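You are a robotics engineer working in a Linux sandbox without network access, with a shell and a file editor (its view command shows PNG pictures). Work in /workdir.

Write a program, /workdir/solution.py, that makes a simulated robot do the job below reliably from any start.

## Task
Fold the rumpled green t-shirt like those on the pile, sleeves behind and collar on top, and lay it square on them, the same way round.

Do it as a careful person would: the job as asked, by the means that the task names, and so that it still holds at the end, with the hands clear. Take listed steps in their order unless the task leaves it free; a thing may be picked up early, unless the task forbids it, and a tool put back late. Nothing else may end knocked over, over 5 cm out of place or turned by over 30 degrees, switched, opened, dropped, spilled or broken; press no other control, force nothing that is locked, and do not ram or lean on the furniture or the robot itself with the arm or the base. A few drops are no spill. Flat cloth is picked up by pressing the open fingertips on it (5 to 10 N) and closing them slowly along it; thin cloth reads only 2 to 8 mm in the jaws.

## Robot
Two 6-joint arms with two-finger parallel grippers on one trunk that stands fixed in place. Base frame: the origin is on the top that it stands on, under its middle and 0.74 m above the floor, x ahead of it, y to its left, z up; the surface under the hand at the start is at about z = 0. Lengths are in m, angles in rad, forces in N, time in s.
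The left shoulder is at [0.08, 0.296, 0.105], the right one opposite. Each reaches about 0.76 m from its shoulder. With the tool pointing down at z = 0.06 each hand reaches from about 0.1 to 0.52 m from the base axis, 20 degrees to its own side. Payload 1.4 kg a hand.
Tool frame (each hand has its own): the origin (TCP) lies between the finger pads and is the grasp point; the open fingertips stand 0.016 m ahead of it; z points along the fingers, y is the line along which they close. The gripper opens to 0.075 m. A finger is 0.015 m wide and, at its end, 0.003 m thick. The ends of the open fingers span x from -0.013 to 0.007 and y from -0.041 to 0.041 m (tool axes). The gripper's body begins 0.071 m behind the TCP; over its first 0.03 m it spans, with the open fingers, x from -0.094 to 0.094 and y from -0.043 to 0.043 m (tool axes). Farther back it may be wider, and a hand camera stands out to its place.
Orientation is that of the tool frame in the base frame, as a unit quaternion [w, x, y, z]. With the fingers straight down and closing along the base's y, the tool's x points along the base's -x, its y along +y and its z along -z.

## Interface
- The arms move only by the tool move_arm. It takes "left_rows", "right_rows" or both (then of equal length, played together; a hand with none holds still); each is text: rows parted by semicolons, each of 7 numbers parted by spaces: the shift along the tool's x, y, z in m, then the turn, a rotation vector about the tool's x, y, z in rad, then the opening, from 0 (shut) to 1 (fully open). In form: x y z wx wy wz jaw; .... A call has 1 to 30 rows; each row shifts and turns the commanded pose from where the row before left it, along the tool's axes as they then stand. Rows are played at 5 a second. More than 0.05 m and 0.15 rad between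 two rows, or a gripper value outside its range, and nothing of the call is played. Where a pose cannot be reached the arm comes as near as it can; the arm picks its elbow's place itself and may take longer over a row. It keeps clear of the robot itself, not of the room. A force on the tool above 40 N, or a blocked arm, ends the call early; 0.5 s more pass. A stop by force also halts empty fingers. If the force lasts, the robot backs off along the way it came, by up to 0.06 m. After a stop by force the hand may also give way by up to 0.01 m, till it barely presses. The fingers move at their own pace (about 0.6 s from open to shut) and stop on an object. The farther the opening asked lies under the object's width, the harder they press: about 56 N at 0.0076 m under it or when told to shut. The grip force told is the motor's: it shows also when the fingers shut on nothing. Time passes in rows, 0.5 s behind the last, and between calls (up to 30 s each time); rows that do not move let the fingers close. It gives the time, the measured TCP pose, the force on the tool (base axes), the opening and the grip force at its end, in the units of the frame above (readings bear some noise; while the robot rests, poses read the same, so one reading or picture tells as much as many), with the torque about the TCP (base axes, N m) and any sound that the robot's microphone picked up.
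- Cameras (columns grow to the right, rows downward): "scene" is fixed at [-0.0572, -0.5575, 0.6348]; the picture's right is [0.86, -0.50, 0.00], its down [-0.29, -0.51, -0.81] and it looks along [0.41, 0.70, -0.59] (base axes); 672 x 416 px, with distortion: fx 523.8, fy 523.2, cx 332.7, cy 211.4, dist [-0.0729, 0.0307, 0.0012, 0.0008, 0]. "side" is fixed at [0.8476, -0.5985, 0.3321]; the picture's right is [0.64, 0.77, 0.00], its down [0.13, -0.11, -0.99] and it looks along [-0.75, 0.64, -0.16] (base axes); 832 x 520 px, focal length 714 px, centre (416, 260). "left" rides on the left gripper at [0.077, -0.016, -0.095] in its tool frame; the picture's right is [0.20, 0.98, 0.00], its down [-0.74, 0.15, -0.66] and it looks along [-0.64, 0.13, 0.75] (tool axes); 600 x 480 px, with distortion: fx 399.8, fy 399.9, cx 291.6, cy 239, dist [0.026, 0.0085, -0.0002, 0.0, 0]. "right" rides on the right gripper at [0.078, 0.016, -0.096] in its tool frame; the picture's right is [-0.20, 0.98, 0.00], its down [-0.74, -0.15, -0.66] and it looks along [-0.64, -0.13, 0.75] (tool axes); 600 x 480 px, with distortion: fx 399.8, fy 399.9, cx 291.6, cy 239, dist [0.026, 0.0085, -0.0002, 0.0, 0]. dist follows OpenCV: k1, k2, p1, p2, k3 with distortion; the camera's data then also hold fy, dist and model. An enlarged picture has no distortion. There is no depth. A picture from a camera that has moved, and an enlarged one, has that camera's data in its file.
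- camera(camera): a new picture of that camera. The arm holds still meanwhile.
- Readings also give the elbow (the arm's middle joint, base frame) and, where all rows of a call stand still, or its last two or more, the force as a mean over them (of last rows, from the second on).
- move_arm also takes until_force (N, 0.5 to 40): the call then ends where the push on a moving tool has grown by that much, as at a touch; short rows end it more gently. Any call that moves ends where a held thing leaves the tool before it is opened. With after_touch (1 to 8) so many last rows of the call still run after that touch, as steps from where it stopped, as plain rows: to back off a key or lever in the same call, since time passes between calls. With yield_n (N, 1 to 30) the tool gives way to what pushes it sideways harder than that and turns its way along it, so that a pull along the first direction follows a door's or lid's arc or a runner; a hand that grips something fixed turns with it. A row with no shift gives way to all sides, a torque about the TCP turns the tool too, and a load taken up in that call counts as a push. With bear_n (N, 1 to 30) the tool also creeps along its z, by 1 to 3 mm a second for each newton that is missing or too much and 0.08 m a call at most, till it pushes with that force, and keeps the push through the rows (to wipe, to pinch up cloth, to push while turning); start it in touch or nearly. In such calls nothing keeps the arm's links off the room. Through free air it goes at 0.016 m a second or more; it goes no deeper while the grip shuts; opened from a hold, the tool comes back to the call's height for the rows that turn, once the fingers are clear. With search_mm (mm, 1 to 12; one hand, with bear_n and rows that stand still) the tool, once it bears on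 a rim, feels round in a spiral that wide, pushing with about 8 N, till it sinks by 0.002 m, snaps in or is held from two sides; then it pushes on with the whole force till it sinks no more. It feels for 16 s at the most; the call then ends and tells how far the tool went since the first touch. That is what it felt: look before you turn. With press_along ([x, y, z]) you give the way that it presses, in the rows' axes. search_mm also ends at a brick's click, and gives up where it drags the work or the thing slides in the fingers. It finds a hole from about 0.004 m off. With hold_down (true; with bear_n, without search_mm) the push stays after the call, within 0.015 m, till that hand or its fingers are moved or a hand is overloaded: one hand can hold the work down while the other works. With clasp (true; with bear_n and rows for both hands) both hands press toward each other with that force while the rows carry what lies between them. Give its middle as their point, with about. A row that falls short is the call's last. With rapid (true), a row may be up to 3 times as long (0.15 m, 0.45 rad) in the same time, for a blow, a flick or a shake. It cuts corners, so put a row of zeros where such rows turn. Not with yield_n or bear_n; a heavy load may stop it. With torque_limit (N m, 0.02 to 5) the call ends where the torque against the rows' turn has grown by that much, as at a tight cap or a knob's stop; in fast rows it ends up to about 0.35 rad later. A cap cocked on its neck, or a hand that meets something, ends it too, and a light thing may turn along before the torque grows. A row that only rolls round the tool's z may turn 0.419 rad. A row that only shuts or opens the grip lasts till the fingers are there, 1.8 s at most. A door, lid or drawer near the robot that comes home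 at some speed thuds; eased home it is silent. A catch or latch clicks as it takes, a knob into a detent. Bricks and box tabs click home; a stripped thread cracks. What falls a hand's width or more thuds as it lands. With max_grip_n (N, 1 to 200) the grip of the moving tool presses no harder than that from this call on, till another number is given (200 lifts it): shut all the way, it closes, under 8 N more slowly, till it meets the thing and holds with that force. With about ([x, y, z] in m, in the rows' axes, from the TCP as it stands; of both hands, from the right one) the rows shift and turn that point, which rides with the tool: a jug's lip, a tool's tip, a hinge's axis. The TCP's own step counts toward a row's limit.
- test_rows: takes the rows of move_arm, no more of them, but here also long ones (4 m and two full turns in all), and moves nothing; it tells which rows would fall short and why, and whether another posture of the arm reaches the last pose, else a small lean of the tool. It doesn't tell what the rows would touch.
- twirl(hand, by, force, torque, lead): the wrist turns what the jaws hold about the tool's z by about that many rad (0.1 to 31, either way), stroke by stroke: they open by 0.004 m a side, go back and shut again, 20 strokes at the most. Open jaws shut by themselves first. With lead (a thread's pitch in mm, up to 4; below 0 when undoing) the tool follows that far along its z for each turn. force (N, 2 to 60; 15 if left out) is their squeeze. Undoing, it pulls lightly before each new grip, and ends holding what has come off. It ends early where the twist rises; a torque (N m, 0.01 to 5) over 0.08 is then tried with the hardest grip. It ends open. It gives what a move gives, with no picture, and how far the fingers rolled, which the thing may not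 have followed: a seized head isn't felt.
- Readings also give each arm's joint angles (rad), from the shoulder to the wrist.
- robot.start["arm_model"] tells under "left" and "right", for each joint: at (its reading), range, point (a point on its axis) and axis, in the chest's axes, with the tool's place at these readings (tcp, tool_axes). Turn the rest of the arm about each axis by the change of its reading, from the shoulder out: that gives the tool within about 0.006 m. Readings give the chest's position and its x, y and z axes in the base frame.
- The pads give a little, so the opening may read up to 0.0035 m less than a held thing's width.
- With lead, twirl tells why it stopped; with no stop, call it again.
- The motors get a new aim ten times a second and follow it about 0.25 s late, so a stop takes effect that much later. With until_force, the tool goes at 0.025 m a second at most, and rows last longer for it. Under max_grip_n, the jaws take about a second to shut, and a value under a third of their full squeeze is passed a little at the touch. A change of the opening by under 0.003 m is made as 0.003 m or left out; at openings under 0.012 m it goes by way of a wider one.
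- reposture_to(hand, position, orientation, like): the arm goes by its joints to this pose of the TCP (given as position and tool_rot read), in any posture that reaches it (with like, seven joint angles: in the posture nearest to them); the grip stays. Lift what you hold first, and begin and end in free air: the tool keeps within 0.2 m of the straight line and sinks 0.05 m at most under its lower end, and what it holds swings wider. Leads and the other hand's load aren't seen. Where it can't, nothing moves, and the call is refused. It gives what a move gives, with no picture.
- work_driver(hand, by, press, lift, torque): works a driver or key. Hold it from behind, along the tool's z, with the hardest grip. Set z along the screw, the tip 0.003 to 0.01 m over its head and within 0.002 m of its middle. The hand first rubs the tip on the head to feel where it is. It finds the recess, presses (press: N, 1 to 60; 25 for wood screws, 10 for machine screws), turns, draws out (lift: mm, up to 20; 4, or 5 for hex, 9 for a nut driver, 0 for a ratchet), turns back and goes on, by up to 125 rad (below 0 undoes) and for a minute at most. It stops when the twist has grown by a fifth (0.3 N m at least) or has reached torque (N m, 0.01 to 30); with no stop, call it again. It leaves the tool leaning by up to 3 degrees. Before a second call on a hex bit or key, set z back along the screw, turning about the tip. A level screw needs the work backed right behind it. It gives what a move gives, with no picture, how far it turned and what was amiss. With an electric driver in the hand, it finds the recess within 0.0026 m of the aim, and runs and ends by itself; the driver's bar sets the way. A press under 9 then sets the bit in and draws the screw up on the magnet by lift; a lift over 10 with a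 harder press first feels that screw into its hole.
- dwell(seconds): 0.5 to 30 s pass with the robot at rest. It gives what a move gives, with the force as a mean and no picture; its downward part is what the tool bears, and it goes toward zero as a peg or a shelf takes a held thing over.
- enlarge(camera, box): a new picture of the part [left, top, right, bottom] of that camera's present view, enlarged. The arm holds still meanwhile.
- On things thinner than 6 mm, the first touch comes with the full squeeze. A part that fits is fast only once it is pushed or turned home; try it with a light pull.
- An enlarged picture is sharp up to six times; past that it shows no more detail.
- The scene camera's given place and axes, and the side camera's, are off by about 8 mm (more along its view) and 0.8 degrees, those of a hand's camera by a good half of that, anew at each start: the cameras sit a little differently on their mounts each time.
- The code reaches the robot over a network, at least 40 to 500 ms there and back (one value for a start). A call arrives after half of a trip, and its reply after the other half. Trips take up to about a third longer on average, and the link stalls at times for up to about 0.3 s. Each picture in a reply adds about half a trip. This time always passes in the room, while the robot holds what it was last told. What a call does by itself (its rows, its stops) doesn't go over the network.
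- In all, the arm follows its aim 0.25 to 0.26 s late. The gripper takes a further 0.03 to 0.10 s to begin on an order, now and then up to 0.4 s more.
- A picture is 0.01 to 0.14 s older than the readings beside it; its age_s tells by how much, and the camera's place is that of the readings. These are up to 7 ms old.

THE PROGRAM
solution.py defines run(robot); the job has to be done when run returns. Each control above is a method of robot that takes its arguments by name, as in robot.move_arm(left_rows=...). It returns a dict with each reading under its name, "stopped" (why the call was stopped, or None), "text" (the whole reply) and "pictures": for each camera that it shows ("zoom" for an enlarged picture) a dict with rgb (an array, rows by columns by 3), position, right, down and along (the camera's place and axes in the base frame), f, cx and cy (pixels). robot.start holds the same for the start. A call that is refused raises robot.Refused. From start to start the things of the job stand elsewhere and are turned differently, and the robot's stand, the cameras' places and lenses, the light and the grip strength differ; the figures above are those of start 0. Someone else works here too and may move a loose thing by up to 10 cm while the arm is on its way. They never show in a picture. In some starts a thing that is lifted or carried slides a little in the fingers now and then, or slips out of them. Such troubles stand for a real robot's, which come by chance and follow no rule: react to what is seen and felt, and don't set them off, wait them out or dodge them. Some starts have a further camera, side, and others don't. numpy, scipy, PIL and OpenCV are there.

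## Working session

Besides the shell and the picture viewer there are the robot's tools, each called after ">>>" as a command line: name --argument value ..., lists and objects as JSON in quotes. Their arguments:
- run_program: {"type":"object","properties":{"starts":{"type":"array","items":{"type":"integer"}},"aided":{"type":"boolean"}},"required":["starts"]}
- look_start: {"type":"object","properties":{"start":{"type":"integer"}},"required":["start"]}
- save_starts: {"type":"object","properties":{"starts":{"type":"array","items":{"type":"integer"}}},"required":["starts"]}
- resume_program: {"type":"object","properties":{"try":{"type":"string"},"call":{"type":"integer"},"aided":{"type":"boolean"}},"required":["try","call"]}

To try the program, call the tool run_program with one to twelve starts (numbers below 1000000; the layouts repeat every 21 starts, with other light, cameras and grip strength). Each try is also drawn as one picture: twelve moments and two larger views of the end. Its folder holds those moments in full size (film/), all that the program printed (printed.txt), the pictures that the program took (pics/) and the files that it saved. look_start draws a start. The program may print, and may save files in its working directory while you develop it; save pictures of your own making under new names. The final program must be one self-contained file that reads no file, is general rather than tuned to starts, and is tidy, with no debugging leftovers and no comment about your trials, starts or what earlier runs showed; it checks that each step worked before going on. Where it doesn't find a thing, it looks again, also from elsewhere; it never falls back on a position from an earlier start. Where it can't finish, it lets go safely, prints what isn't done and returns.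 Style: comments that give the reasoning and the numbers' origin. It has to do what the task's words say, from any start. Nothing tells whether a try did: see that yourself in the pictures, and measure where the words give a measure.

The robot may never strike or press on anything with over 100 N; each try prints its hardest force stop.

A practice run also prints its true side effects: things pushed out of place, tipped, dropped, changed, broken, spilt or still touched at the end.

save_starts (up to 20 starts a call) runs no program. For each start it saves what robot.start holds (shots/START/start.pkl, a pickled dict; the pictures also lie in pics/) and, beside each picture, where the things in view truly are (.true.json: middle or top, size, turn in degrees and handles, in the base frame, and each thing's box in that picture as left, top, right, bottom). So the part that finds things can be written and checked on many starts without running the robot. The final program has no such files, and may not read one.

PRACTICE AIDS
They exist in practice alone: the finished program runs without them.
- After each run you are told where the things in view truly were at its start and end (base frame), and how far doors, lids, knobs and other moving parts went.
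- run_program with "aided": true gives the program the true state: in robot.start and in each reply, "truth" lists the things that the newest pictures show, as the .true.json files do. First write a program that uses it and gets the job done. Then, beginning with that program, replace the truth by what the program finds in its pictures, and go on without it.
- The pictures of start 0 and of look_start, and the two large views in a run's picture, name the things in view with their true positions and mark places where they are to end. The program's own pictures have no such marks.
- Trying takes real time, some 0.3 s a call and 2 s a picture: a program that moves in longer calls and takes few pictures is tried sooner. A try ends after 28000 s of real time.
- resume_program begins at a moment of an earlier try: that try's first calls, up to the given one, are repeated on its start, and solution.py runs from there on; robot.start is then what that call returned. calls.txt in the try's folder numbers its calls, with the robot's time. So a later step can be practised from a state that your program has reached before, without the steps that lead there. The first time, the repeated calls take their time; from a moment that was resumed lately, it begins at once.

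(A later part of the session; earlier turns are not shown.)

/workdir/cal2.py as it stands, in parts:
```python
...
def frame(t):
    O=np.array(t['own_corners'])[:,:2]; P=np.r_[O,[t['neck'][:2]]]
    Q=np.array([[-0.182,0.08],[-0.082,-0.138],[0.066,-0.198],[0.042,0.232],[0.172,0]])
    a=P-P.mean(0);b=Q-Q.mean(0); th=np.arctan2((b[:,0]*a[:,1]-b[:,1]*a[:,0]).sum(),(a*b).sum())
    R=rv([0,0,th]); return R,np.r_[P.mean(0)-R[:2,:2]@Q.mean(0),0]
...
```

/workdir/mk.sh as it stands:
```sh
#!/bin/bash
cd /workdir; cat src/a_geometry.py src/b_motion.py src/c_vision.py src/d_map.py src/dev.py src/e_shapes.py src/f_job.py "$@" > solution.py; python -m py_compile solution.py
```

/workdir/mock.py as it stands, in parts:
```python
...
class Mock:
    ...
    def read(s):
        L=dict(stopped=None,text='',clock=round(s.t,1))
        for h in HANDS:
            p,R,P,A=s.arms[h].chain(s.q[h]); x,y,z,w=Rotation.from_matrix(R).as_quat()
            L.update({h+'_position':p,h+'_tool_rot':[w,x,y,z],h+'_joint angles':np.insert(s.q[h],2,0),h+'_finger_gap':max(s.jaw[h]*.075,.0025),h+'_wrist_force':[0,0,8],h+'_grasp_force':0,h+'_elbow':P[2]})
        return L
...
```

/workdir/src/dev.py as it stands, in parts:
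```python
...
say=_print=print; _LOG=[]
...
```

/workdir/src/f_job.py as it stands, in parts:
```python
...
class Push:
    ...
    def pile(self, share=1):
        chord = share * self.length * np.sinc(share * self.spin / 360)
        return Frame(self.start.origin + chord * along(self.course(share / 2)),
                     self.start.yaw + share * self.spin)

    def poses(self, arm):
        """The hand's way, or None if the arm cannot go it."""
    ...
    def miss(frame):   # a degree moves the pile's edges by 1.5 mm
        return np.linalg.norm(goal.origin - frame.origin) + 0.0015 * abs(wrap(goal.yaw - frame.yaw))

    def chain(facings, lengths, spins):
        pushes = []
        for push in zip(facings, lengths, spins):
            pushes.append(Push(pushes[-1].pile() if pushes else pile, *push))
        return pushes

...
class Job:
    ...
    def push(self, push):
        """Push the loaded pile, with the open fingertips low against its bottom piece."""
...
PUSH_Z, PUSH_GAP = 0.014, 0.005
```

```bash
cd /workdir && cat src/e_shapes.py src/f_job.py
```

```text
# ---------------------------------------------------------------- the shirt and its pile

# The things' own measures. On the shirt, s runs toward the collar and t to the left of that.
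HALF_WIDTH = 0.16                                          # of the shirt's body
PILE_LENGTH, PILE_WIDTH, PILE_TOP = 0.229, 0.189, 0.042
# The outline from a collar peak along the shoulder and round the sleeve to the armpit.
SHOULDER = [(0, 0), (-0.009, 0.007), (-0.040, 0.0975), (-0.097, 0.203), (-0.186, 0.154),
            (-0.175, 0.118)]


class Lay:
    """How the shirt lies once it has been laid lengthwise, flat or halved.

    Its frame is at the middle of the straight end, the hem or the fold, and faces the collar.
    """

    def __init__(self, scene):
        outline = scene.outline(scene.largest())
        self.halved = np.ptp(FLAT.local(outline)[:, 0]) < 0.33
        sides = 0.03 if self.halved else 0.16   # how far the sides run before a sleeve hides them
        corners = [(sides, HALF_WIDTH), (0, HALF_WIDTH), (0, -HALF_WIDTH), (sides, -HALF_WIDTH)]
        frame, self.miss = match(outline, corners, lambda found: found.near(FLAT, 0.3, 25))
        if self.miss > 0.014:
            raise Trouble("the shirt does not lie as it was laid")
        if self.halved:   # the fold's corners are rounded: its middle part tells the direction
            s, t, _ = frame.local(outline).T
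            end = (s < 0.03) & (np.abs(t) < HALF_WIDTH - 0.03)
            slope, ahead = np.polyfit(t[end], s[end], 1)
            frame = Frame(frame(ahead), frame.yaw - np.degrees(slope))
        self.frame, self.outline = frame, frame.local(outline)
        self.length = np.mean([self.reach(side * 0.052, 0.025) for side in (1, -1)])   # the collar's peaks
        log('lay', frame.origin.round(3), round(frame.yaw, 1), round(self.miss, 4), round(self.length, 3), [self.reach(t).round(3) for t in (.099, .052, 0, -.052, -.099)]) #DEV

    def reach(self, t, spread=0.004):
        """How far ahead the cloth reaches on the line t."""
        return self.outline[np.abs(self.outline[:, 1] - t) < spread, 0].max(initial=0)


def flat_fault(scene):
    """Under 1 if the shirt lies flat; a pleat shows as a narrow or crooked body."""
    try:
        lay = Lay(scene)
    except Trouble:
        return np.inf
    say('flat', round(lay.miss, 4), round(lay.length, 3)) #DEV
    return np.inf if lay.halved else lay.miss / FLAT_MISS
FLAT_MISS = 0.004


def half_fault(scene):
    """Under 1 if the shirt lies halved, with a straight fold and about the pile's length."""
    try:
        lay = Lay(scene)
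    except Trouble:
        return np.inf
    say('half', round(lay.miss, 4), round(lay.length, 3)) #DEV
    return max(lay.miss / 0.008, abs(lay.length - 0.222) / 0.02)


def find_shoulders(scene):
    """Where to take the shirt: 0.02 m inside each shoulder line, 0.13 m from the middle."""
    outline = scene.outline(scene.largest())
    left, left_miss = match(outline, SHOULDER)
    right, right_miss = match(outline, [(s, -t) for s, t in SHOULDER[::-1]])
    points = {"left": left(-0.059, 0.08), "right": right(-0.059, -0.08)}
    span = np.linalg.norm(points["left"] - points["right"])
    log("shoulders", left_miss, right_miss, span, heading(points["left"] - points["right"]) - 90) #DEV
    if max(left_miss, right_miss) < 0.004 and 0.15 < span < 0.28:
        return points
    lay = Lay(scene)   # once laid, the sleeves are drawn in, but the hem tells where the shoulders are
    return {h: lay.frame(lay.reach(SIDE[h] * 0.125) - 0.024, SIDE[h] * 0.125) for h in HANDS}


def find_rectangle(outline, near_yaw=None):
    """The frame and size of a roughly rectangular outline, by the middle parts of its sides."""
    centre, size, angle = cv2.minAreaRect(outline[:, :2].astype(np.float32))
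    frame = Frame(centre, angle + 90 * (size[1] > size[0]) if near_yaw is None else near_yaw)
    for _ in range(4):
        reaches, slopes = [], []
        for side in range(4):
            out, across, _ = Frame(frame.origin, frame.yaw + 90 * side).local(outline).T
            middle = (out > 0) & (np.abs(across) < 0.6 * np.abs(across).max())
            slope, reach = np.polyfit(across[middle], out[middle], 1)
            reaches.append(reach)
            slopes.append(slope)
        ahead, left, behind, right = reaches
        frame = Frame(frame((ahead - behind) / 2, (left - right) / 2),
                      wrap(frame.yaw - np.degrees(np.arctan(np.mean(slopes)))))
    return frame, ahead + behind, left + right


def print_of(scene, piece):
    """The points of the white print on a piece of cloth: nearly twice as red as the green."""
    inner = ndimage.binary_erosion(piece, iterations=4)
    red = scene.rgb[..., 0].astype(float)
    return scene.points[inner & (red > 1.8 * np.median(red[inner]))]


# ---------------------------------------------------------------- the job

# Postures, as joint angles; they serve both arms, whose joints are mirrored.
PARK = vec(-0.3, -0.6, 1.6, 1.4, 1.4, 0.6)     # drawn back, out of the other hand's way and view
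NEAR = vec(0.1, -0.8, 1.75, 1.44, 0.8, 1.9)    # these two show the arm's half of the table
FAR = vec(0.35, -0.1, 1.15, 1.44, 0.95, 1.9)
# A joint's offset shows only if the joint turns between views, so these differ in all joints.
SURVEY_POSTURES = [NEAR, vec(0.22, -0.4, 1.42, 1.44, 0.85, 1.95),
                   vec(0.8, -0.4, 1.76, 1.45, 1.2, 0.6), vec(1.2, 0.1, 1.25, 1.44, 2.3, -1.95)]
# These are like the poses that pinch: the left hand's fingertips, yaw and lean.
SURVEY_POSES = [((0.3, 0.17, 0.135), -90, 0), ((0.22, 0.05, 0.135), -10, 0),
                ((0.33, 0.1, 0.09), -100, 10)]

# Where the work is laid: in the strip that both hands reach, lengthwise, the collar to the left.
FLAT = Frame((0.275, -0.175), 78)     # the spread shirt's hem
HALVED = Frame((0.337, -0.035), 75)   # the halved shirt's fold
BENCH = Frame((0.385, -0.228), 79)     # the pile's middle while the shirt is laid on it

HALF_FOLD = 0.208
HALF_PATH = [(0.10, 0.15, 15), (0.25, 0.22, 52), (0.20, 0.19, 48), (0.11, 0.135, 40), (0.008, 0.016, 28)]
SIDE_FOLD = 0.099
SIDE_OPENING = 0.055
SIDE_PATH = [(0.055, 0.35, 52), (0.05, 0.325, 50), (-0.094, 0.19, 35), (-0.02, 0.16, 30), (0.04, 0.08, 35), (0.085, 0.022, 42)]
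LEAST_HELD = 0.0012   # one pinched layer reads 0.0014 m in the jaws


def overhead(arm, point):
    """The posture that holds the camera 0.4 m above a point, with a free view straight down."""
    # With these wrist angles the camera stands 0.128 m aside of the arm's plane and 0.34 m out,
    # and the 0.264 m upper arm tilts to carry it nearer or farther.
    out = (point - arm.foot)[:2]
    aside = np.arcsin(min(0.128 / np.linalg.norm(out), 0.8))
    tilt = np.arcsin(np.clip((np.linalg.norm(out) * np.cos(aside) - 0.34) / 0.264, -0.7, 0.6))
    return vec(np.radians(heading(out)) * arm.axes[0, 2] - aside, tilt, 1.31 - tilt, 1.45, 1.15, 1.95)


def tilted(axes, degrees, toward):
    return turn(np.radians(degrees) * along(toward - 90)) @ axes


class Push:
    """A push on one edge of the pile, `facing` degrees from the way that its collar points.

    The fingers are too slippery to push askew: the pile goes square to that edge while it turns.
    """

    def __init__(self, start, facing, length, spin):
        self.start, self.facing, self.length, self.spin = start, facing, length, spin

    def course(self, share):
        return self.start.yaw + self.facing + share * self.spin

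    def pile(self, share=1):
        chord = share * self.length * np.sinc(share * self.spin / 360)
        return Frame(self.start.origin + chord * along(self.course(share / 2)),
                     self.start.yaw + share * self.spin)

    def poses(self, arm):
        """The hand's way, or None if the arm cannot go it."""
        depth, breadth = np.roll([PILE_LENGTH, PILE_WIDTH], self.facing // 90)
        # A push turns the pile by its lever over the square of the pile's friction radius, 0.115 m.
        # Both fingers, 0.04 m from the hand's middle, stay 0.02 m inside the corners.
        lever = np.clip(-0.013 * np.radians(self.spin) / max(self.length, 0.01),
                        0.06 - breadth / 2, breadth / 2 - 0.06)
        shares = np.linspace(0, 1, 7)
        tips = [Frame(self.pile(k).origin, self.course(k))(-depth / 2 - PUSH_GAP, lever, PUSH_Z)
                for k in shares]
        # The fingers are upright on the camera's side and slope on the other, where the hand has
        # to lean back for the tips to touch first. The wrist's range decides which side leads.
        inward = abs(wrap(self.course(0.5) - heading(tips[3] - arm.foot))) > 100
        poses = []
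        for tip, share in zip(tips, shares):
            yaw = self.course(share) + 180 * inward
            axes = tool(yaw, 5 if inward else 36, yaw)
            camera = tip + axes @ vec(0.1, 0, -0.12)
            cramped = min(np.linalg.norm(tip - arm.foot) - 0.21, np.linalg.norm(camera - arm.foot) - 0.17) < 0
            if cramped or not arm.reaches(tip, axes) or abs(wrap(yaw - heading(tip - arm.foot))) > 108:
                return None
            poses.append((tip, axes))
        return poses


def next_push(arm, pile, goal):
    """The first of up to three pushes that bring the pile nearest to the goal; None if none helps."""
    spin = wrap(goal.yaw - pile.yaw)

    def miss(frame):   # a degree moves the pile's edges by 1.5 mm
        return np.linalg.norm(goal.origin - frame.origin) + 0.0015 * abs(wrap(goal.yaw - frame.yaw))

    def chain(facings, lengths, spins):
        pushes = []
        for push in zip(facings, lengths, spins):
            pushes.append(Push(pushes[-1].pile() if pushes else pile, *push))
        return pushes

    plans = []
    shares = [np.array(sixths) / 6 for sixths in product(range(7), repeat=3) if sum(sixths) <= 6]
    for facings, share in product(product((-90, 0, 90, 180), repeat=3), shares):
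        spins = spin * share
        # The tightest turns: the long edges give a longer lever than the short ones.
        least = np.abs(spins) * np.where(np.array(facings) % 180, 0.0026, 0.0037)
        ways = np.array([p.pile().origin - p.start.origin for p in chain(facings, (1, 1, 1), spins)]).T
        lengths = least + nnls(ways, goal.origin - pile.origin - ways @ least)[0]
        if lengths[0] > 0.01:
            pushes = [push for push in chain(facings, lengths, spins) if push.length > 0]
            # Each push, and each centimetre of it, brings errors of its own.
            plans.append((miss(pushes[-1].pile()) + 0.01 * len(pushes) + 0.06 * sum(lengths), pushes))
    for cost, pushes in sorted(plans, key=lambda plan: plan[0]):
        if cost < miss(pile) and all(push.poses(arm) for push in pushes):
            say('plan', round(cost, 3), [(p.facing, round(p.length * 1e3), round(p.spin)) for p in pushes]) #DEV
            return pushes[0]
    return None


class Job:
    def __init__(self, robot):
        self.hands = Hands(robot)
        self.arms = self.hands.arms

    # ------------------------------------------------------------ looking

    def survey(self):
        """Look at the table from many postures, and calibrate the arms on the cloth's outline."""
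        hands = self.hands
        for _ in range(3):
            shots = {h: [] for h in HANDS}
            hands.swing({h: PARK for h in HANDS})
            for h in HANDS:
                for posture in SURVEY_POSTURES:
                    hands.swing({h: posture})
                    shots[h].append(hands.picture(h))
                for (x, y, z), yaw, lean in SURVEY_POSES:
                    yaw *= SIDE[h]
                    hands.swing_to({h: (vec(x, SIDE[h] * y, z), tool(yaw, lean, yaw))})
                    shots[h].append(hands.picture(h))
                hands.swing({h: PARK})
                self.arms[h].in_picture = own_hand([picture for _, picture in shots[h]])
            views = [View(self.arms[h], *shot) for h in HANDS for shot in shots[h]]
            confirmed = calibrate(views)
            log("confirmed", confirmed.round(2)) #DEV
            # The views disagree if something was moved meanwhile.
            if np.percentile(confirmed, 15) > 0.45:
                return Map(views)
        raise Trouble("the cameras' views do not agree")

    def look(self):
        hands, views = self.hands, []
        hands.set_jaws(HANDS, FULL_GAP)
        for h, other in (HANDS[::-1], HANDS):
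            for posture in (NEAR, FAR):
                hands.swing({h: posture, other: PARK})
                views.append(hands.view(h))
        return Map(views)

    def look_down(self, point, z):
        """The map from straight above the piece of cloth nearest to the point, and that piece."""
        hands = self.hands
        hands.set_jaws(HANDS, FULL_GAP)
        for _ in range(3):
            views = []
            for aside in (-0.15, 0.15):   # each of the two shows what a finger hides in the other
                posture = overhead(self.arms["right"], point) + vec(0, 0, 0, 0, aside, 0)
                hands.swing({"right": posture, "left": PARK})
                views.append(hands.view("right"))
            scene = Map(views, z)
            piece = min(scene.pieces() or [scene.largest()],
                        key=lambda piece: np.linalg.norm(scene.points[piece].mean(0) - point))
            point, before = scene.points[piece].mean(0), point
            if np.linalg.norm((point - before)[:2]) < 0.03:
                break
        return scene, piece

    def find_pile(self, guess):
        """The bare pile's frame, facing its collar."""
        scene, piece = self.look_down(guess, PILE_TOP - 0.004)   # its edges are rounded
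        frame, length, width = find_rectangle(scene.outline(piece))
        printed = print_of(scene, piece)
        log("pile", frame.origin.round(3), round(frame.yaw), round(length, 3), round(width, 3), len(printed)); draw(self.hands, scene, 'pile', [], [box(frame, length, width)]) #DEV
        if max(abs(length - PILE_LENGTH), abs(width - PILE_WIDTH)) > 0.045 or len(printed) < 30:
            raise Trouble("the pile cannot be made out")
        # The print lies on the half away from the collar.
        yaw = wrap(frame.yaw + 180 * (frame.local(printed)[:, 0].mean() > 0))
        # The fit runs through the neckline, 0.014 m short of the collar's peaks.
        return Frame(frame.origin + 0.007 * along(yaw), yaw)

    def find_stack(self, guess):
        """The frame and the outline of the pile with the shirt on it."""
        scene, piece = self.look_down(guess.origin, PILE_TOP + 0.008)
        outline = scene.outline(piece)
        frame, length, width = find_rectangle(outline, guess.yaw)
        say("stack", frame.origin.round(3), round(frame.yaw), round(length, 3), round(width, 3)); draw(self.hands, scene, 'stack', [], [box(guess)]) #DEV
        return frame, outline

    # ------------------------------------------------------------ handling cloth

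    def pinch(self, scene, grips, opening):
        """Pick up the cloth at grips {hand: (point, axes)}, where the map shows it."""
        hands = self.hands
        hands.swing_to(raised(grips, 0.10))
        if any(scene.differs(Map([hands.view(h)]), grips[h][0]) for h in HANDS):
            raise Trouble("the shirt has been moved")
        empty = dict(grips)
        for force in (8, 10, 10):
            hands.set_jaws(empty, opening)
            above = raised(empty, 0.018)
            hands.move(above)
            hands.settle(above)
            for h, (point, axes) in empty.items():
                hands.press(h, point[2], force)
                drift = (hands.pose(h)[0] - point) * [1, 1, 0]
                if np.linalg.norm(drift) > 0.007:   # the soft joints stray alike a second time
                    hands.rise([h], 0.03)
                    hands.move({h: (above[h][0] - drift, axes)})
                    hands.press(h, point[2], force)
            log('   pinch miss', {h: ((hands.pose(h)[0] - grips[h][0]) * 1e3).round() for h in empty}) #DEV
            # Under a set force the jaws shut slowly, which gathers the cloth, and hold evenly.
            hands.set_jaws(empty, 0)
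            hands.stand(empty, max_grip_n=25)
            # Pressing has left the command below the table; this takes it back before the lift.
            hands.rise(empty, 0.035)
            say('gaps', *[hands.gap(h) for h in HANDS]) #DEV
            empty = {h: grips[h] for h in empty if hands.gap(h) < LEAST_HELD}
            if not empty:
                return
        raise Trouble("the fingers did not get hold of the cloth")

    def carry(self, *waypoints, pace):
        self.hands.move(*waypoints, pace=pace)
        if min(self.hands.gap(h) for h in HANDS) < LEAST_HELD:
            raise Trouble("the cloth slipped out of the fingers")

    def release(self, then):
        """Open a little, draw the fingers out along their length, and go on to the poses `then`."""
        hands = self.hands
        hands.set_jaws(HANDS, 0.022)
        hands.stand(HANDS)
        poses = {h: hands.pose(h) for h in HANDS}
        hands.move({h: (tip - 0.04 * axes[:, 2], axes) for h, (tip, axes) in poses.items()},
                   then, pace=0.025)

    def spread(self, scene):
        """Hang the shirt by its shoulders, so that it falls smooth, and lay it out, hem first."""
        shoulders = find_shoulders(scene)
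        facing = heading(shoulders["left"] - shoulders["right"]) - 90
        # The hands are turned 45 degrees to each other's side, which keeps their bodies apart.
        yaws = {h: np.clip(facing - SIDE[h] * 45, -90, 5 if h == "left" else 120) for h in HANDS}
        grip_yaws = dict(yaws)
        for h in HANDS:
            out = shoulders[h] - self.arms[h].foot
            if np.linalg.norm(out) > 0.5:
                grip_yaws[h] = heading(out)
        grips = {h: self.arms[h].level(shoulders[h], grip_yaws[h], 15) for h in HANDS}
        self.pinch(scene, grips, 0.03)

        def held(middle, z, yaw):
            poses = {}
            for h in HANDS:
                tip = Frame(middle, yaw)(0, SIDE[h] * 0.131, z)
                own = np.clip(grip_yaws[h] + yaw - facing, -90, 5 if h == "left" else 120)
                poses[h] = tip, tool(own, 15, heading(tip - self.arms[h].foot))
            return poses

        middle = (shoulders["left"] + shoulders["right"] + vec(0.66, 0, 0)) / 4
        spin = FLAT.yaw - facing
        self.carry(raised(grips, 0.08), held(middle, 0.28, facing),
                   held((0.35, -0.03), 0.46, facing + 0.15 * spin), pace=0.045)
        self.carry(held((0.32, -0.13), 0.45, facing + 0.66 * spin), held(FLAT.origin, 0.44, FLAT.yaw),
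                   held(FLAT.origin, 0.40, FLAT.yaw), pace=0.03)
        self.carry(*[held(FLAT(0.38 * share), 0.40 - 0.385 * share, FLAT.yaw)
                     for share in (0.25, 0.5, 0.75, 1)], pace=0.035)
        self.release(held(FLAT(0.36), 0.12, FLAT.yaw))

    def halve(self, scene):
        """Lift the shirt across its middle and lay it so that the hem half trails underneath."""
        lay = Lay(scene)
        hem, fold = lay.frame, 0.018 if lay.halved else HALF_FOLD
        t = 0.132
        yaw = {"left": -108, "right": -78}
        self.pinch(scene, {h: self.arms[h].level(hem(fold, SIDE[h] * t), hem.yaw + yaw[h], 24)
                           for h in HANDS}, 0.03)

        def held(s, z, tilt):
            return {h: (HALVED(s, SIDE[h] * (t + 0.003), z),
                        tilted(tool(HALVED.yaw + yaw[h], 16, HALVED.yaw + yaw[h]), tilt, HALVED.yaw))
                    for h in HANDS}

        self.carry(*[held(*point) for point in HALF_PATH[:2]], pace=0.03)
        snap(self.hands, 'scene', 'hang') #DEV
        self.carry(*[held(*point) for point in HALF_PATH[2:]], pace=0.022)
        self.release(held(0.04, 0.12, 15))

    def fold_sides(self, scene, pile):
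        """Lift the halved shirt along one side's fold line and lay it on the pile in a Z."""
        lay = Lay(scene)
        fold, length = lay.frame, lay.length
        at = {"left": 0.184, "right": 0.022}
        yaw = {"left": -180, "right": 14}
        grips = {h: self.arms[h].level(fold(at[h], SIDE_FOLD, 0.003), fold.yaw + yaw[h], lean)
                 for h, lean in (("left", 11), ("right", 23))}
        self.pinch(scene, grips, SIDE_OPENING)

        def held(frame, t, z, tilt):
            return {h: (frame(at[h] - length / 2 + SIDE[h] * 0.002, t, PILE_TOP + z),
                        tilted(tool(frame.yaw + yaw[h], 16, frame.yaw + yaw[h]), tilt, frame.yaw - 90))
                    for h in HANDS}

        middle = Frame(fold(length / 2), fold.yaw)
        self.carry(held(middle, 0.04, 0.12, 20), held(middle, 0, 0.345, 50),
                   held(pile, *SIDE_PATH[0]), pace=0.03)
        snap(self.hands, 'scene side', 'over') #DEV
        self.carry(*[held(pile, *point) for point in SIDE_PATH[1:-3]], pace=0.02)
        snap(self.hands, 'scene', 'rev') #DEV
        self.carry(*[held(pile, *point) for point in SIDE_PATH[-3:]], pace=0.018)
        self.release(held(pile, 0.09, 0.15, 22))

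    # ------------------------------------------------------------ moving the pile

    def slide(self, pile, goal):
        """Slide the bare pile, with the right hand's open fingertips pressing on its middle."""
        hands, foot = self.hands, self.arms["right"].foot
        way, spin = goal.origin - pile.origin, wrap(goal.yaw - pile.yaw)
        out = heading(pile.origin + goal.origin - 2 * foot)
        if np.linalg.norm(way) > 0.06:
            stops = [way + 0.025 * along(heading(way))]   # the dragging arm trails by this much
        else:
            # Two fingertips turn the pile only while it slides, a degree in 5 mm, and a little
            # less than the hand turns. So on the spot it is rubbed to and fro.
            spin = 1.2 * spin + np.clip(2 * spin, -8, 8)
            stops = [way - np.clip(0.0025 * abs(spin), 0.04, 0.08) * along(out), way + 0.012 * along(out)]
        nearest = min(np.linalg.norm(pile.origin - foot), np.linalg.norm(goal.origin - foot))
        axes = tool(out - spin / 2, np.interp(nearest, [0.27, 0.36], [0, 18]), out - spin / 2)
        top = {"right": (pile(0, 0, PILE_TOP), axes)}
        hands.swing_to(raised(top, 0.09))
        hands.move(raised(top, 0.02))
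        hands.settle(raised(top, 0.02))
        hands.press("right", PILE_TOP, 8)
        tip = hands.pose("right")[0]
        log("   top at", tip.round(3)) #DEV
        turns = np.radians(spin) * np.arange(1, len(stops) + 1) / len(stops)
        hands.move(*[{"right": (tip + stop, turn(angle * UP) @ axes)}
                     for stop, angle in zip(stops, turns)], pace=0.016, **hands.bearing("right", 8))
        hands.rise(["right"], 0.09)

    def push(self, push):
        """Push the loaded pile, with the open fingertips low against its bottom piece."""
        hands = self.hands
        poses = [{"right": pose} for pose in push.poses(self.arms["right"])]
        tip, axes = poses[0]["right"]
        ready = {"right": (tip - 0.03 * along(push.course(0)), axes)}
        hands.swing_to(raised(ready, 0.13))
        hands.move(raised(ready, 0.008))   # the arm sags into the last millimetres
        hands.settle(ready)
        hands.move(*poses, pace=0.014)
        snap(hands, 'scene side', 'push') #DEV
        tip, axes = hands.pose("right")
        clear = {"right": (tip - 0.03 * along(push.course(1)) + 0.015 * UP, axes)}
        hands.move(clear, raised(clear, 0.11))

    # ------------------------------------------------------------ the whole job

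    def let_go(self):
        """Lower what the hands may hold, open them and draw them back."""
        hands = self.hands
        holding = [h for h in HANDS if hands.jaw[h] == 0 and hands.gap(h) > LEAST_HELD]
        if holding:
            hands.move({h: (np.minimum(hands.pose(h)[0], vec(1, 1, 0.1)), hands.pose(h)[1]) for h in holding})
        hands.set_jaws(HANDS, 0.03)
        hands.stand(HANDS)
        low = [h for h in HANDS if hands.pose(h)[0][2] < 0.15]
        if low:
            hands.rise(low, 0.1)
        hands.set_jaws(HANDS, FULL_GAP)
        hands.swing({h: PARK for h in HANDS})

    def repeat(self, step, scene, fault):
        """Do a step until a fresh look finds little fault with it; later tries may be less perfect."""
        for allowed in (1, 1.3, 2, 3):
            try:
                step(scene)
            except Trouble as trouble:
                print("Once more:", trouble)
                self.let_go()
            scene = self.look()
            draw(self.hands, scene, step.__name__) #DEV
            if fault(scene) < allowed:
                return scene
        raise Trouble("the shirt will not lie smooth")

    def fetch_pile(self, pile):
        for _ in range(4):
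            self.slide(pile, BENCH)
            pile = self.find_pile(BENCH.origin)
            say('fetched', pile.origin.round(3), round(pile.yaw), self.hands.robot.pl) #DEV
            if pile.near(BENCH, 0.016, 6):
                return pile
        if pile.near(BENCH, 0.03, 12):
            return pile
        raise Trouble("the pile did not slide to where both hands reach it")

    def return_pile(self, stack, home):
        for _ in range(5):
            push = next_push(self.arms["right"], stack, home)
            if push is None:
                break
            self.push(push)
            stack = self.find_stack(push.pile())[0]
            say(self.hands.robot.pl) #DEV
        return stack.near(home, 0.035, 20)

    def work(self):
        scene = self.survey()
        guess = scene.points[scene.pieces()[1]].mean(0)
        say(self.hands.robot.pl) #DEV
        scene = self.repeat(self.spread, scene, flat_fault)
        save_state(self, guess=guess) #DEV
        scene = self.repeat(self.halve, scene, half_fault)
        home = self.find_pile(guess)
        pile = self.fetch_pile(home)
        save_state(self, pile=pile, home=home) #DEV
        self.fold_sides(scene, pile)
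        stack, outline = self.find_stack(pile)
        inspect(self, pile, 'end') #DEV
        if PAT: pat(self, pile); inspect(self, pile, 'pat') #DEV
        save_state(self, pile=pile, home=home) #DEV
        say('home', home.origin.round(3), round(home.yaw), self.return_pile(stack, home))
        inspect(self, home, 'home') #DEV
        self.hands.swing({h: PARK for h in HANDS})

PUSH_Z, PUSH_GAP = 0.014, 0.005
```

```bash
cd /workdir && cat src/z_dev.py src/z_pile.py; echo ------; cat t28.py; echo ------; cat mock.py; echo -----; cat t24.py; echo ----; cat res.py; cat variants.json
```

```text
PAT = 0
def inspect(J, P, tag='end', z=0.052):
    H = J.hands; H.jaw['right'] = 1.0
    H.swing({'right': overhead(H.arms['right'], P.origin + 0.03 * along(heading(P.origin - H.arms['right'].foot))), 'left': PARK}); v = H.view('right')
    draw(H, Map([v], z), tag, [], [box(P)])
    if tag == 'home': return
    H.swing({'right': vec(-0.9, -0.3, 1.6, 1.4, 1.4, 0.6)}); snap(H, 'scene', tag)
    H.swing_to({'right': (P(-0.19, 0, 0.12), tool(P.yaw - 30, 45, P.yaw))}); snap(H, 'right', tag)
    H.rise(['right'], 0.08)
def pat(J, P):
    H = J.hands; H.jaw['right'] = 1.0; way = []
    for t in (-0.07, 0.07, 0):
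        for s in (-0.055, -0.02, 0.04):
            T = lambda z: {'right': H.arms['right'].level(P(s, t, PILE_TOP + z), P.yaw - 90, 10)}
            way += [T(0.07), T(0.012), T(0.012), T(0.07)]
    H.swing_to(raised(way[0], 0.05)); H.move(*way, pace=0.03); H.rise(['right'], 0.06)
def run(robot):
    robot = Spy(robot); J = Job(robot); H = robot.H = J.hands; k = which_start(robot)
    V = json.load(open('/workdir/variants.json')); v = {**V.get('all', {}), **V.get(str(k), {})}; say(v); globals().update(v)
    try: J.work()
    except Exception as e:
        import traceback; say('TROUBLE', traceback.format_exc()[-600:]); snap(H, 'scene', 'trouble')
def run(robot):
    robot = Spy(robot); J = Job(robot); H = robot.H = J.hands; k = which_start(robot)
    V = json.load(open('/workdir/variants.json')); vs = V.get(str(k), [{}])
    def rel():
        b = robot.both
        if len(b) < 2: return b
        d = complex(b[0][0] - b[1][0], b[0][1] - b[1][1]) * np.exp(-1j * np.radians(b[1][2])); return f"true {b[1]} lower {d.real:.0f},{d.imag:.0f},{b[0][2] - b[1][2]}"
    def show(t, p): say(t, (p.origin[:2]*1e3).round(), round(p.yaw), rel())
    try:
        scene = J.survey(); guess = scene.points[scene.pieces()[1]].mean(0)
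        P = scene.points[scene.largest()]; c = P[(P @ along(-70)) > np.percentile(P @ along(-70), 85)].mean(0)
        g = {'left': H.arms['left'].level(c, -70, 15)}; H.swing_to(raised(g, .1)); H.set_jaws(['left'], .05); H.move(raised(g, .03)); H.press('left', .01, 8)
        H.set_jaws(['left'], 0); H.stand(['left']); H.rise(['left'], .04); H.move(raised(g, .15), {'left': (vec(.27, .13, .15), tool(-40))}, {'left': (vec(.27, .16, .04), tool(-40))}); H.set_jaws(['left'], .075); H.stand(['left']); H.rise(['left'], .15)
        pile = home = J.find_pile(guess); show('home', home)
        for v in vs:
            say(v); globals().update(v)
            for _ in range(4):
                J.slide(pile, BENCH); pile = J.find_pile(BENCH.origin); show(' slid', pile)
                if pile.near(BENCH, 0.016, 6): break
            for _ in range(4):
                p = next_push(H.arms['right'], pile, home)
                if p is None: break
                J.push(p); pile = J.find_pile(p.pile().origin); e = p.pile().local(pile.origin); show(f' pushed err {e[0]*1e3:.0f},{e[1]*1e3:.0f},{pile.yaw-p.pile().yaw:.0f}', pile)
    except Exception as e:
        import traceback; say('TROUBLE', traceback.format_exc()[-300:]); snap(H, 'scene', 'trouble')
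    H.swing({h: PARK for h in HANDS})
------
exec(open('/workdir/t24.py').read().split("if __name__")[0])
G['say']=print; J.hands.robot.r.quiet=True
W('')
import time
for B in (BENCH,Frame(BENCH.origin+[.012,0,0],84),Frame(BENCH.origin-[.012,0,0],73)):
  for c,a in (((.506,-.296),46),((.541,-.331),46),((.298,-.417),1),((.248,-.467),1),((.198,-.517),1)):
    P=Frame(c,a); S=B; print('==',c); t=time.time()
    for i in range(5):
        p=next_push(H.arms['right'],S,P)
        if p is None: break
        H.swing({"right": overhead(H.arms["right"], S.origin)}); J.push(p); S=p.pile()
    w=J.hands.robot.r.worst; print('   end',((S.origin-P.origin)*1e3).round(),round(S.yaw-a),round(time.time()-t,1),{k:f'{w[k][0]:.3f} {w[k][1]}' for k in ('w0' if a==1 else 'w45','self','mast','ik','jump')}); J.hands.robot.r.worst={}
------
"""kinematic stand-in for the robot: reports elbow angle, IK errors and clearances per call"""
import pickle, numpy as np, os
os.makedirs('/tmp/mock',exist_ok=True); os.chdir('/tmp/mock')
G={}; exec(open('/workdir/solution.py').read(),G); globals().update({k:v for k,v in G.items() if not k.startswith('__')})
S0=pickle.load(open('/workdir/shots/2/start.pkl','rb'))
def spheres(arm,q):
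    p,R,P,A=arm.chain(q); S=[];N=[]
    def add(c,r,n): S.append([*c,r]); N.append(n)
    add(arm.foot+[0,0,.04],.045,'base'); add(P[1],.05,'base')
    for f in np.linspace(.15,.85,6): add(P[1]+(P[2]-P[1])*f,.035,'upper')
    add(P[2],.055,'elbow')
    for f in np.linspace(.15,.85,6): add(P[2]+(P[3]-P[2])*f,.033,'fore')
    add(P[3],.04,'w1'); hub=p-R[:,2]*0.171; d=P[4]-hub; d/=np.linalg.norm(d); add(hub+d*0.085,.04,'w2'); add(hub+d*0.04,.04,'w2')
    for z in(-.19,-.15,-.11): add(p+R[:,2]*z,.036,'motor')
    for x in(-.075,-.04,.04,.075):
        for y in(-.025,.025): add(p+R@[x,y,-.085],.02,'body')
    add(p+R@[.105,0,-.125],.025,'cam'); add(p+R@[0,0,-.035],.02,'finger')
    return np.array(S),N
MAST=np.array([[0,0,0.03,.055]]+[[*(vec(0,0,.08)+(vec(-.057,-.557,.66)-vec(0,0,.08))*f*0),.02] for f in np.linspace(0,1,2)]+[[-0.02*z,0,z,.025] for z in np.linspace(.1,.8,15)])
class Mock:
    class Refused(Exception): pass
    def __init__(s,quiet=False):
        s.start=dict(S0); s.arms={h:Arm(S0['arm_model'][h],vec(0,0,.1049)) for h in HANDS}
        for a in s.arms.values(): a.low=a.low-0.05; a.high=a.high+0.05; a.low[2]=0.25; a.within_reach=lambda t,x:x
        s.q={h:np.array(S0[h+'_joint angles'])[Arm.MOVING] for h in HANDS}; s.cmd={h:s.arms[h].pose(s.q[h]) for h in HANDS}; s.jaw={h:1 for h in HANDS}; s.n=0; s.t=0; s.quiet=quiet; s.worst={}
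        s.start=dict(S0,**s.read())
    def read(s):
        L=dict(stopped=None,text='',clock=round(s.t,1))
        for h in HANDS:
            p,R,P,A=s.arms[h].chain(s.q[h]); x,y,z,w=Rotation.from_matrix(R).as_quat()
            L.update({h+'_position':p,h+'_tool_rot':[w,x,y,z],h+'_joint angles':np.insert(s.q[h],2,0),h+'_finger_gap':max(s.jaw[h]*.075,.0025),h+'_wrist_force':[0,0,8],h+'_grasp_force':0,h+'_elbow':P[2]})
        return L
    def move_arm(s,**kw):
        rows={h:np.array([[float(x) for x in r.split()] for r in kw[h+'_rows'].split(';')]) for h in HANDS if h+'_rows' in kw}; s.n+=1
        W={}
        def rec(k,v,tag=''):
            if k not in W or v<W[k][0]: W[k]=(v,tag)
        for i in range(len(next(iter(rows.values())))):
            for h in rows:
                r=rows[h][i]; assert np.linalg.norm(r[:3])<=.05*(3 if kw.get('rapid') else 1) and np.linalg.norm(r[3:6])<=.15*(3 if kw.get('rapid') else 1) and 0<=r[6]<=1,r
                p,R=s.cmd[h]; s.cmd[h]=p,R=p+R@r[:3],R@turn(r[3:6]); s.jaw[h]=r[6]
                if 'bear_n' in kw: s.cmd[h]=p,R=p-UP*(p+TIP*R[:,2])[2]+UP*.004,R
                q=s.arms[h].solve(p+TIP*R[:,2],R,s.q[h]); rec('jump',-np.abs(q-s.q[h]).max(),h[0]); s.q[h]=q; pp,RR=s.arms[h].pose(q)
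                rec('ik',-np.linalg.norm(pp-p)-0.1*np.linalg.norm(rotvec(RR.T@R)),h[0]); rec('elbow',q[2],h[0])
            (a,na),(b,nb)=[spheres(s.arms[h],s.q[h]) for h in HANDS]
            D=np.linalg.norm(a[:,None,:3]-b[None,:,:3],axis=2)-a[:,3:]-b[:,3]; i,j=np.unravel_index(D.argmin(),D.shape); rec('arms',D.min(),na[i]+'/'+nb[j])
            c=np.r_[a,b]; n=['l'+x for x in na]+['r'+x for x in nb]; mv=np.array(['base' not in x for x in n])
            for k,d in dict(w45=0.54-c[:,:2]@along(45)[:2]-c[:,3],s45=0.40-c[:,:2]@along(135)[:2]-c[:,3],w0=0.595-c[:,0]-c[:,3],s0=0.47-c[:,1]-c[:,3],table=np.where(mv,c[:,2]-c[:,3],1),mast=(np.linalg.norm(c[:,None,:3]-MAST[None,:,:3],axis=2)-c[:,3:]-MAST[:,3]).min(1)).items(): rec(k,d.min(),n[d.argmin()])
            for hh,(x,nx) in zip('lr',((a,na),(b,nb))):
                lo=np.array([m in('base','upper') for m in nx]); hi=np.array([m in('motor','body','cam','finger') for m in nx])
                rec('self',(np.linalg.norm(x[lo][:,None,:3]-x[hi][None,:,:3],axis=2)-x[lo][:,3:]-x[hi][:,3]).min(),hh)
            s.t+=.2
        s.t+=.7; lim=dict(jump=-.4,ik=-.003,elbow=.6,arms=.03,w45=.015,s45=.025,w0=.015,s0=.025,table=.01,mast=.025,self=.02)
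        bad=[f'{k} {v:.3f} {t}' for k,(v,t) in W.items() if v<lim[k]]
        for k,v in W.items(): s.worst[k]=min(s.worst.get(k,(9,'')),v)
        if bad and not s.quiet: print(s.n,{h[0]:(s.cmd[h][0]*1e3).round().astype(int).tolist() for h in rows},bad)
        return s.read()
    def camera(s,camera): return {'pictures':{camera:S0['pictures'][camera if camera!='side' else 'scene']}}
    def dwell(s,seconds): return s.read()
def fresh(quiet=False):
    r=Spy(Mock(quiet)); J=Job(r); r.H=J.hands; return J
G['snap']=lambda *a:None
-----
exec(open('/workdir/mock.py').read())
import glob,re,json
G['draw']=lambda *a:None; G['say']=lambda *a:None
class Sc:
    def differs(s,*a): return False
G['Map']=lambda *a:None
class L: halved=False; length=.22
G['Lay']=lambda s:L
J=fresh(); H=J.hands; H.swing({h:PARK for h in HANDS}); H.view=lambda h:None
def W(t): r=J.hands.robot.r; print(t,{k:f'{v:.3f} {n}' for k,(v,n) in r.worst.items() if k in('arms','self','w45','w0','s45','mast','table','jump')}); r.worst={}
if __name__=='__main__':
  J.hands.robot.r.quiet=True; W('')
  for a,c in ((10,(0.37,0.05)),(-32,(0.41,-0.05)),(-22,(.35,-.125)),(35,(.325,.145)),(45,(.305,.04)),(-13,(.425,.02)),(78,FLAT(0.375)[:2])):
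    F=Frame(c,a); G['find_shoulders']=lambda s:{h:F(0,SIDE[h]*.13) for h in HANDS}; H.swing({h:PARK for h in HANDS}); J.spread(Sc()); J.look(); W(f'spread {a}')
  J.hands.robot.r.quiet=False
  L.frame=Frame((0.277,-0.167),78); J.halve(Sc()); J.look(); W('halve')
  L.frame=HALVED; L.halved=True; J.halve(Sc()); J.look(); W('rehalve')
  for P in (BENCH,Frame(BENCH.origin+[.015,0,0],70),Frame(BENCH.origin-[.012,0,0],82)):
    H.swing({"right": overhead(H.arms["right"], P.origin), "left": PARK}); J.fold_sides(Sc(),P); H.swing({"right": overhead(H.arms["right"], P.origin), "left": PARK}); W('sides')
  inspect(J,BENCH); pat(J,BENCH); inspect(J,BENCH); W('insp')
  for c,a in (((.506,-.296),46),((.198,-.517),1)):
    H.swing({"right": overhead(H.arms["right"], BENCH.origin)}); J.push(BENCH,Frame(c,a)); W('push'); print(J.expected.origin)
----
"""res.py RUN [tag]: truth of the shirt in the true pile frame (mm)"""
import sys,glob,re,ast,numpy as np,json
tag=sys.argv[2] if len(sys.argv)>2 else 'end'
for r in sorted([r for x in sys.argv[1].split(',') for r in glob.glob(f'runs/{x}*')],key=lambda r:(r[5:8],int(re.findall(r'start(\d+)',r)[0]))):
    P=open(r+'/printed.txt').read(); L=open(r+'/log.txt').read()
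    m=re.findall(rf'    {tag} c (\[.*?\]\]) own (\[.*?\]\]) neck (\[.*?\]) open (\S+) top (\S+)(?: mid (\[.*?\]) pile (\[.*?\]))?',L)
    if not m: continue
    m=m[-1]
    if m[6]: x,y,yaw=ast.literal_eval(m[6])
    else: (x,y,_),yaw=ast.literal_eval(re.findall(r'pile \[.*?\] \S+ (\[.*\])',P)[-1])[0]; x*=1e3;y*=1e3
    f=lambda p:(complex(p[0]-x,p[1]-y)*np.exp(-1j*np.radians(yaw+90)))
    S=lambda p:f'({f(p).real:4.0f},{f(p).imag:4.0f},{p[2]-42:3d})'
    C=sorted(ast.literal_eval(m[0]),key=lambda p:np.angle(f(p))); O=ast.literal_eval(m[1])
    print(f'{r[5:]:12}','C',*[S(p) for p in C],'hem',*[S(p) for p in O[:2]],'cuff',*[S(p) for p in O[2:]],'neck',S(ast.literal_eval(m[2])),'top',round(float(m[4])*1e3)-42,'mid',S(ast.literal_eval(m[5])) if m[5] else '',m[3])
{"3":[{},{}],"10":[{},{}],"2":[{},{}],"23":[{},{}],"9":[{},{}],"17":[{},{}],"0":[{},{}],"4":[{},{}]}
```

```bash
cd /workdir && python - <<'E'
import re
p='src/f_job.py'; s=open(p).read()
old=s[s.index("    plans = []\n"):s.index("class Job:")]
new='''    def strays(frame):   # from the straight way, where alone the table is known to be free
        way, off = goal.origin - pile.origin, frame.origin - pile.origin
        return np.linalg.norm(off - way * np.clip(off @ way / (way @ way + 1e-9), 0, 1))

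    plans = []
    shares = [np.array(sixths) / 6 for sixths in product(range(7), repeat=3) if sum(sixths) <= 6]
    for facings, share in product(product((-90, 0, 90, 180), repeat=3), shares):
        spins = spin * share
        # The tightest turns: the long edges give a longer lever than the short ones.
        least = np.abs(spins) * np.where(np.array(facings) % 180, 0.0026, 0.0037)
        ways = np.array([p.pile().origin - p.start.origin for p in chain(facings, (1, 1, 1), spins)]).T
        lengths = least + nnls(ways, goal.origin - pile.origin - ways @ least)[0]
        pushes = [push for push in chain(facings, lengths, spins) if push.length > 0]
        if lengths[0] > 0.01 and max(strays(push.pile()) for push in pushes) < STRAY:
            # Each push, and each centimetre of it, brings errors of its own.
            plans.append((miss(pushes[-1].pile()) + 0.01 * len(pushes) + 0.06 * sum(lengths), pushes))
    for cost, pushes in sorted(plans, key=lambda plan: plan[0]):
        if cost < miss(pile) and all(push.poses(arm) for push in pushes):
            say('plan', round(cost, 3), [(p.facing, round(p.length * 1e3), round(p.spin)) for p in pushes]) #DEV
            return pushes[0]
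    return None


'''
s=s.replace(old,new).replace("PUSH_Z, PUSH_GAP = 0.014, 0.005","PUSH_Z, PUSH_GAP = 0.014, 0.005\nSTRAY = 0.08\n")
open(p,'w').write(s)
E
./mk.sh src/z_pile.py && python t28.py
```

```text
1 {'l': [243, 302, 309], 'r': [243, -301, 309]} ['w45 -0.045 lw2']
 {'jump': '-0.118 r', 'arms': '0.391 cam/cam', 'w45': '-0.045 lw2', 's45': '0.115 lelbow', 'w0': '0.093 rw2', 'table': '0.103 rupper', 'mast': '0.189 lelbow', 'self': '0.070 r'}
== (0.506, -0.296)
plan 0.023 [(-90, 141, -33)]
   end [2. 4. 0.] 0 1.3 {'w45': '0.111 lbody', 'self': '0.081 r', 'mast': '0.082 rcam', 'ik': '-0.000 r', 'jump': '-0.161 r'}
== (0.541, -0.331)
plan 0.031 [(-90, 58, -22), (-90, 131, -11)]
plan 0.018 [(-90, 131, -11)]
   end [0. 0. 0.] 0 2.0 {'w45': '0.111 lbody', 'self': '0.083 r', 'mast': '0.081 rcam', 'ik': '-0.000 r', 'jump': '-0.151 r'}
== (0.298, -0.417)
plan 0.047 [(180, 173, -39), (90, 34, -13), (-90, 74, -26)]
plan 0.026 [(90, 34, -13), (-90, 74, -26)]
plan 0.014 [(-90, 74, -26)]
   end [-0.  0.  0.] 0 3.0 {'w0': '0.052 rw2', 'self': '0.073 r', 'mast': '0.125 relbow', 'ik': '-0.000 r', 'jump': '-0.168 r'}
== (0.248, -0.467)
plan 0.061 [(180, 315, -26), (0, 109, -26), (180, 96, -26)]
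plan 0.043 [(180, 77, -17), (0, 64, -17), (90, 72, -17)]
plan 0.028 [(0, 64, -17), (90, 72, -17)]
plan 0.014 [(90, 72, -17)]
   end [0. 0. 0.] 0 3.9 {'w0': '0.080 rw2', 'self': '0.060 r', 'mast': '0.169 relbow', 'ik': '-0.000 r', 'jump': '-0.169 r'}
== (0.198, -0.517)
plan 0.057 [(180, 120, 0), (180, 289, -78), (0, 40, 0)]
plan 0.04 [(180, 289, -78), (0, 40, 0)]
plan 0.012 [(0, 40, 0)]
   end [0. 0. 0.] 0 2.8 {'w0': '0.065 rw2', 'self': '0.022 r', 'mast': '0.122 relbow', 'ik': '-0.000 r', 'jump': '-0.154 r'}
== (0.506, -0.296)
plan 0.028 [(180, 16, 0), (-90, 124, -38)]
plan 0.017 [(-90, 124, -38)]
   end [0. 0. 0.] 0 2.2 {'w45': '0.111 lbody', 'self': '0.041 r', 'mast': '0.114 rcam', 'ik': '-0.000 r', 'jump': '-0.233 r'}
== (0.541, -0.331)
plan 0.032 [(180, 24, -6), (-90, 170, -32)]
plan 0.02 [(-90, 170, -32)]
   end [0. 0. 0.] 0 2.2 {'w45': '0.111 lbody', 'self': '0.062 r', 'mast': '0.108 rcam', 'ik': '-0.000 r', 'jump': '-0.196 r'}
== (0.298, -0.417)
plan 0.048 [(180, 215, -55), (-90, 56, -14), (90, 36, -14)]
plan 0.026 [(-90, 56, -14), (90, 36, -14)]
plan 0.012 [(90, 36, -14)]
   end [0. 0. 0.] 0 3.0 {'w0': '0.038 rw2', 'self': '0.074 r', 'mast': '0.128 relbow', 'ik': '-0.000 r', 'jump': '-0.172 r'}
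== (0.248, -0.467)
plan 0.05 [(180, 205, -55), (-90, 77, -28), (180, 59, 0)]
plan 0.028 [(-90, 77, -28), (180, 59, 0)]
plan 0.014 [(180, 59, 0)]
   end [0. 0. 0.] 0 2.8 {'w0': '0.030 rw2', 'self': '0.074 r', 'mast': '0.132 relbow', 'ik': '-0.000 r', 'jump': '-0.189 r'}
== (0.198, -0.517)
plan 0.056 [(180, 100, 0), (180, 307, -83), (0, 19, 0)]
plan 0.04 [(180, 307, -83), (0, 19, 0)]
plan 0.011 [(0, 19, 0)]
   end [0. 0. 0.] 0 2.8 {'w0': '0.042 rw2', 'self': '0.023 r', 'mast': '0.126 relbow', 'ik': '-0.000 r', 'jump': '-0.159 r'}
== (0.506, -0.296)
plan 0.028 [(-90, 150, -27)]
   end [-5. -8.  0.] 0 1.3 {'w45': '0.111 lbody', 'self': '0.038 r', 'mast': '0.068 rcam', 'ik': '-0.000 r', 'jump': '-0.233 r'}
== (0.541, -0.331)
plan 0.025 [(-90, 199, -27)]
   end [2. 3. 0.] 0 1.3 {'w45': '0.111 lbody', 'self': '0.080 r', 'mast': '0.073 rcam', 'ik': '-0.000 r', 'jump': '-0.155 r'}
== (0.298, -0.417)
plan 0.046 [(90, 31, -12), (180, 127, -24), (-90, 114, -36)]
plan 0.034 [(180, 117, -30), (-90, 124, -30)]
plan 0.017 [(-90, 124, -30)]
   end [0. 0. 0.] 0 2.9 {'w0': '0.006 rw2', 'self': '0.071 r', 'mast': '0.081 rcam', 'ik': '-0.000 r', 'jump': '-0.190 r'}
== (0.248, -0.467)
plan 0.07 [(-90, 56, 0), (180, 82, 0), (180, 222, -60)]
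plan 0.049 [(180, 31, 0), (180, 249, -60), (-90, 31, -12)]
plan 0.037 [(180, 249, -60), (-90, 31, -12)]
plan 0.012 [(-90, 31, -12)]
   end [0. 0. 0.] 0 3.9 {'w0': '0.010 rw2', 'self': '0.050 r', 'mast': '0.091 rcam', 'ik': '-0.000 r', 'jump': '-0.196 r'}
== (0.198, -0.517)
plan 0.059 [(180, 147, 0), (180, 266, -72), (0, 67, 0)]
plan 0.04 [(180, 266, -72), (0, 67, 0)]
plan 0.014 [(0, 67, 0)]
   end [0. 0. 0.] 0 2.9 {'w0': '0.090 rw2', 'self': '0.021 r', 'mast': '0.124 relbow', 'ik': '-0.000 r', 'jump': '-0.154 r'}
```

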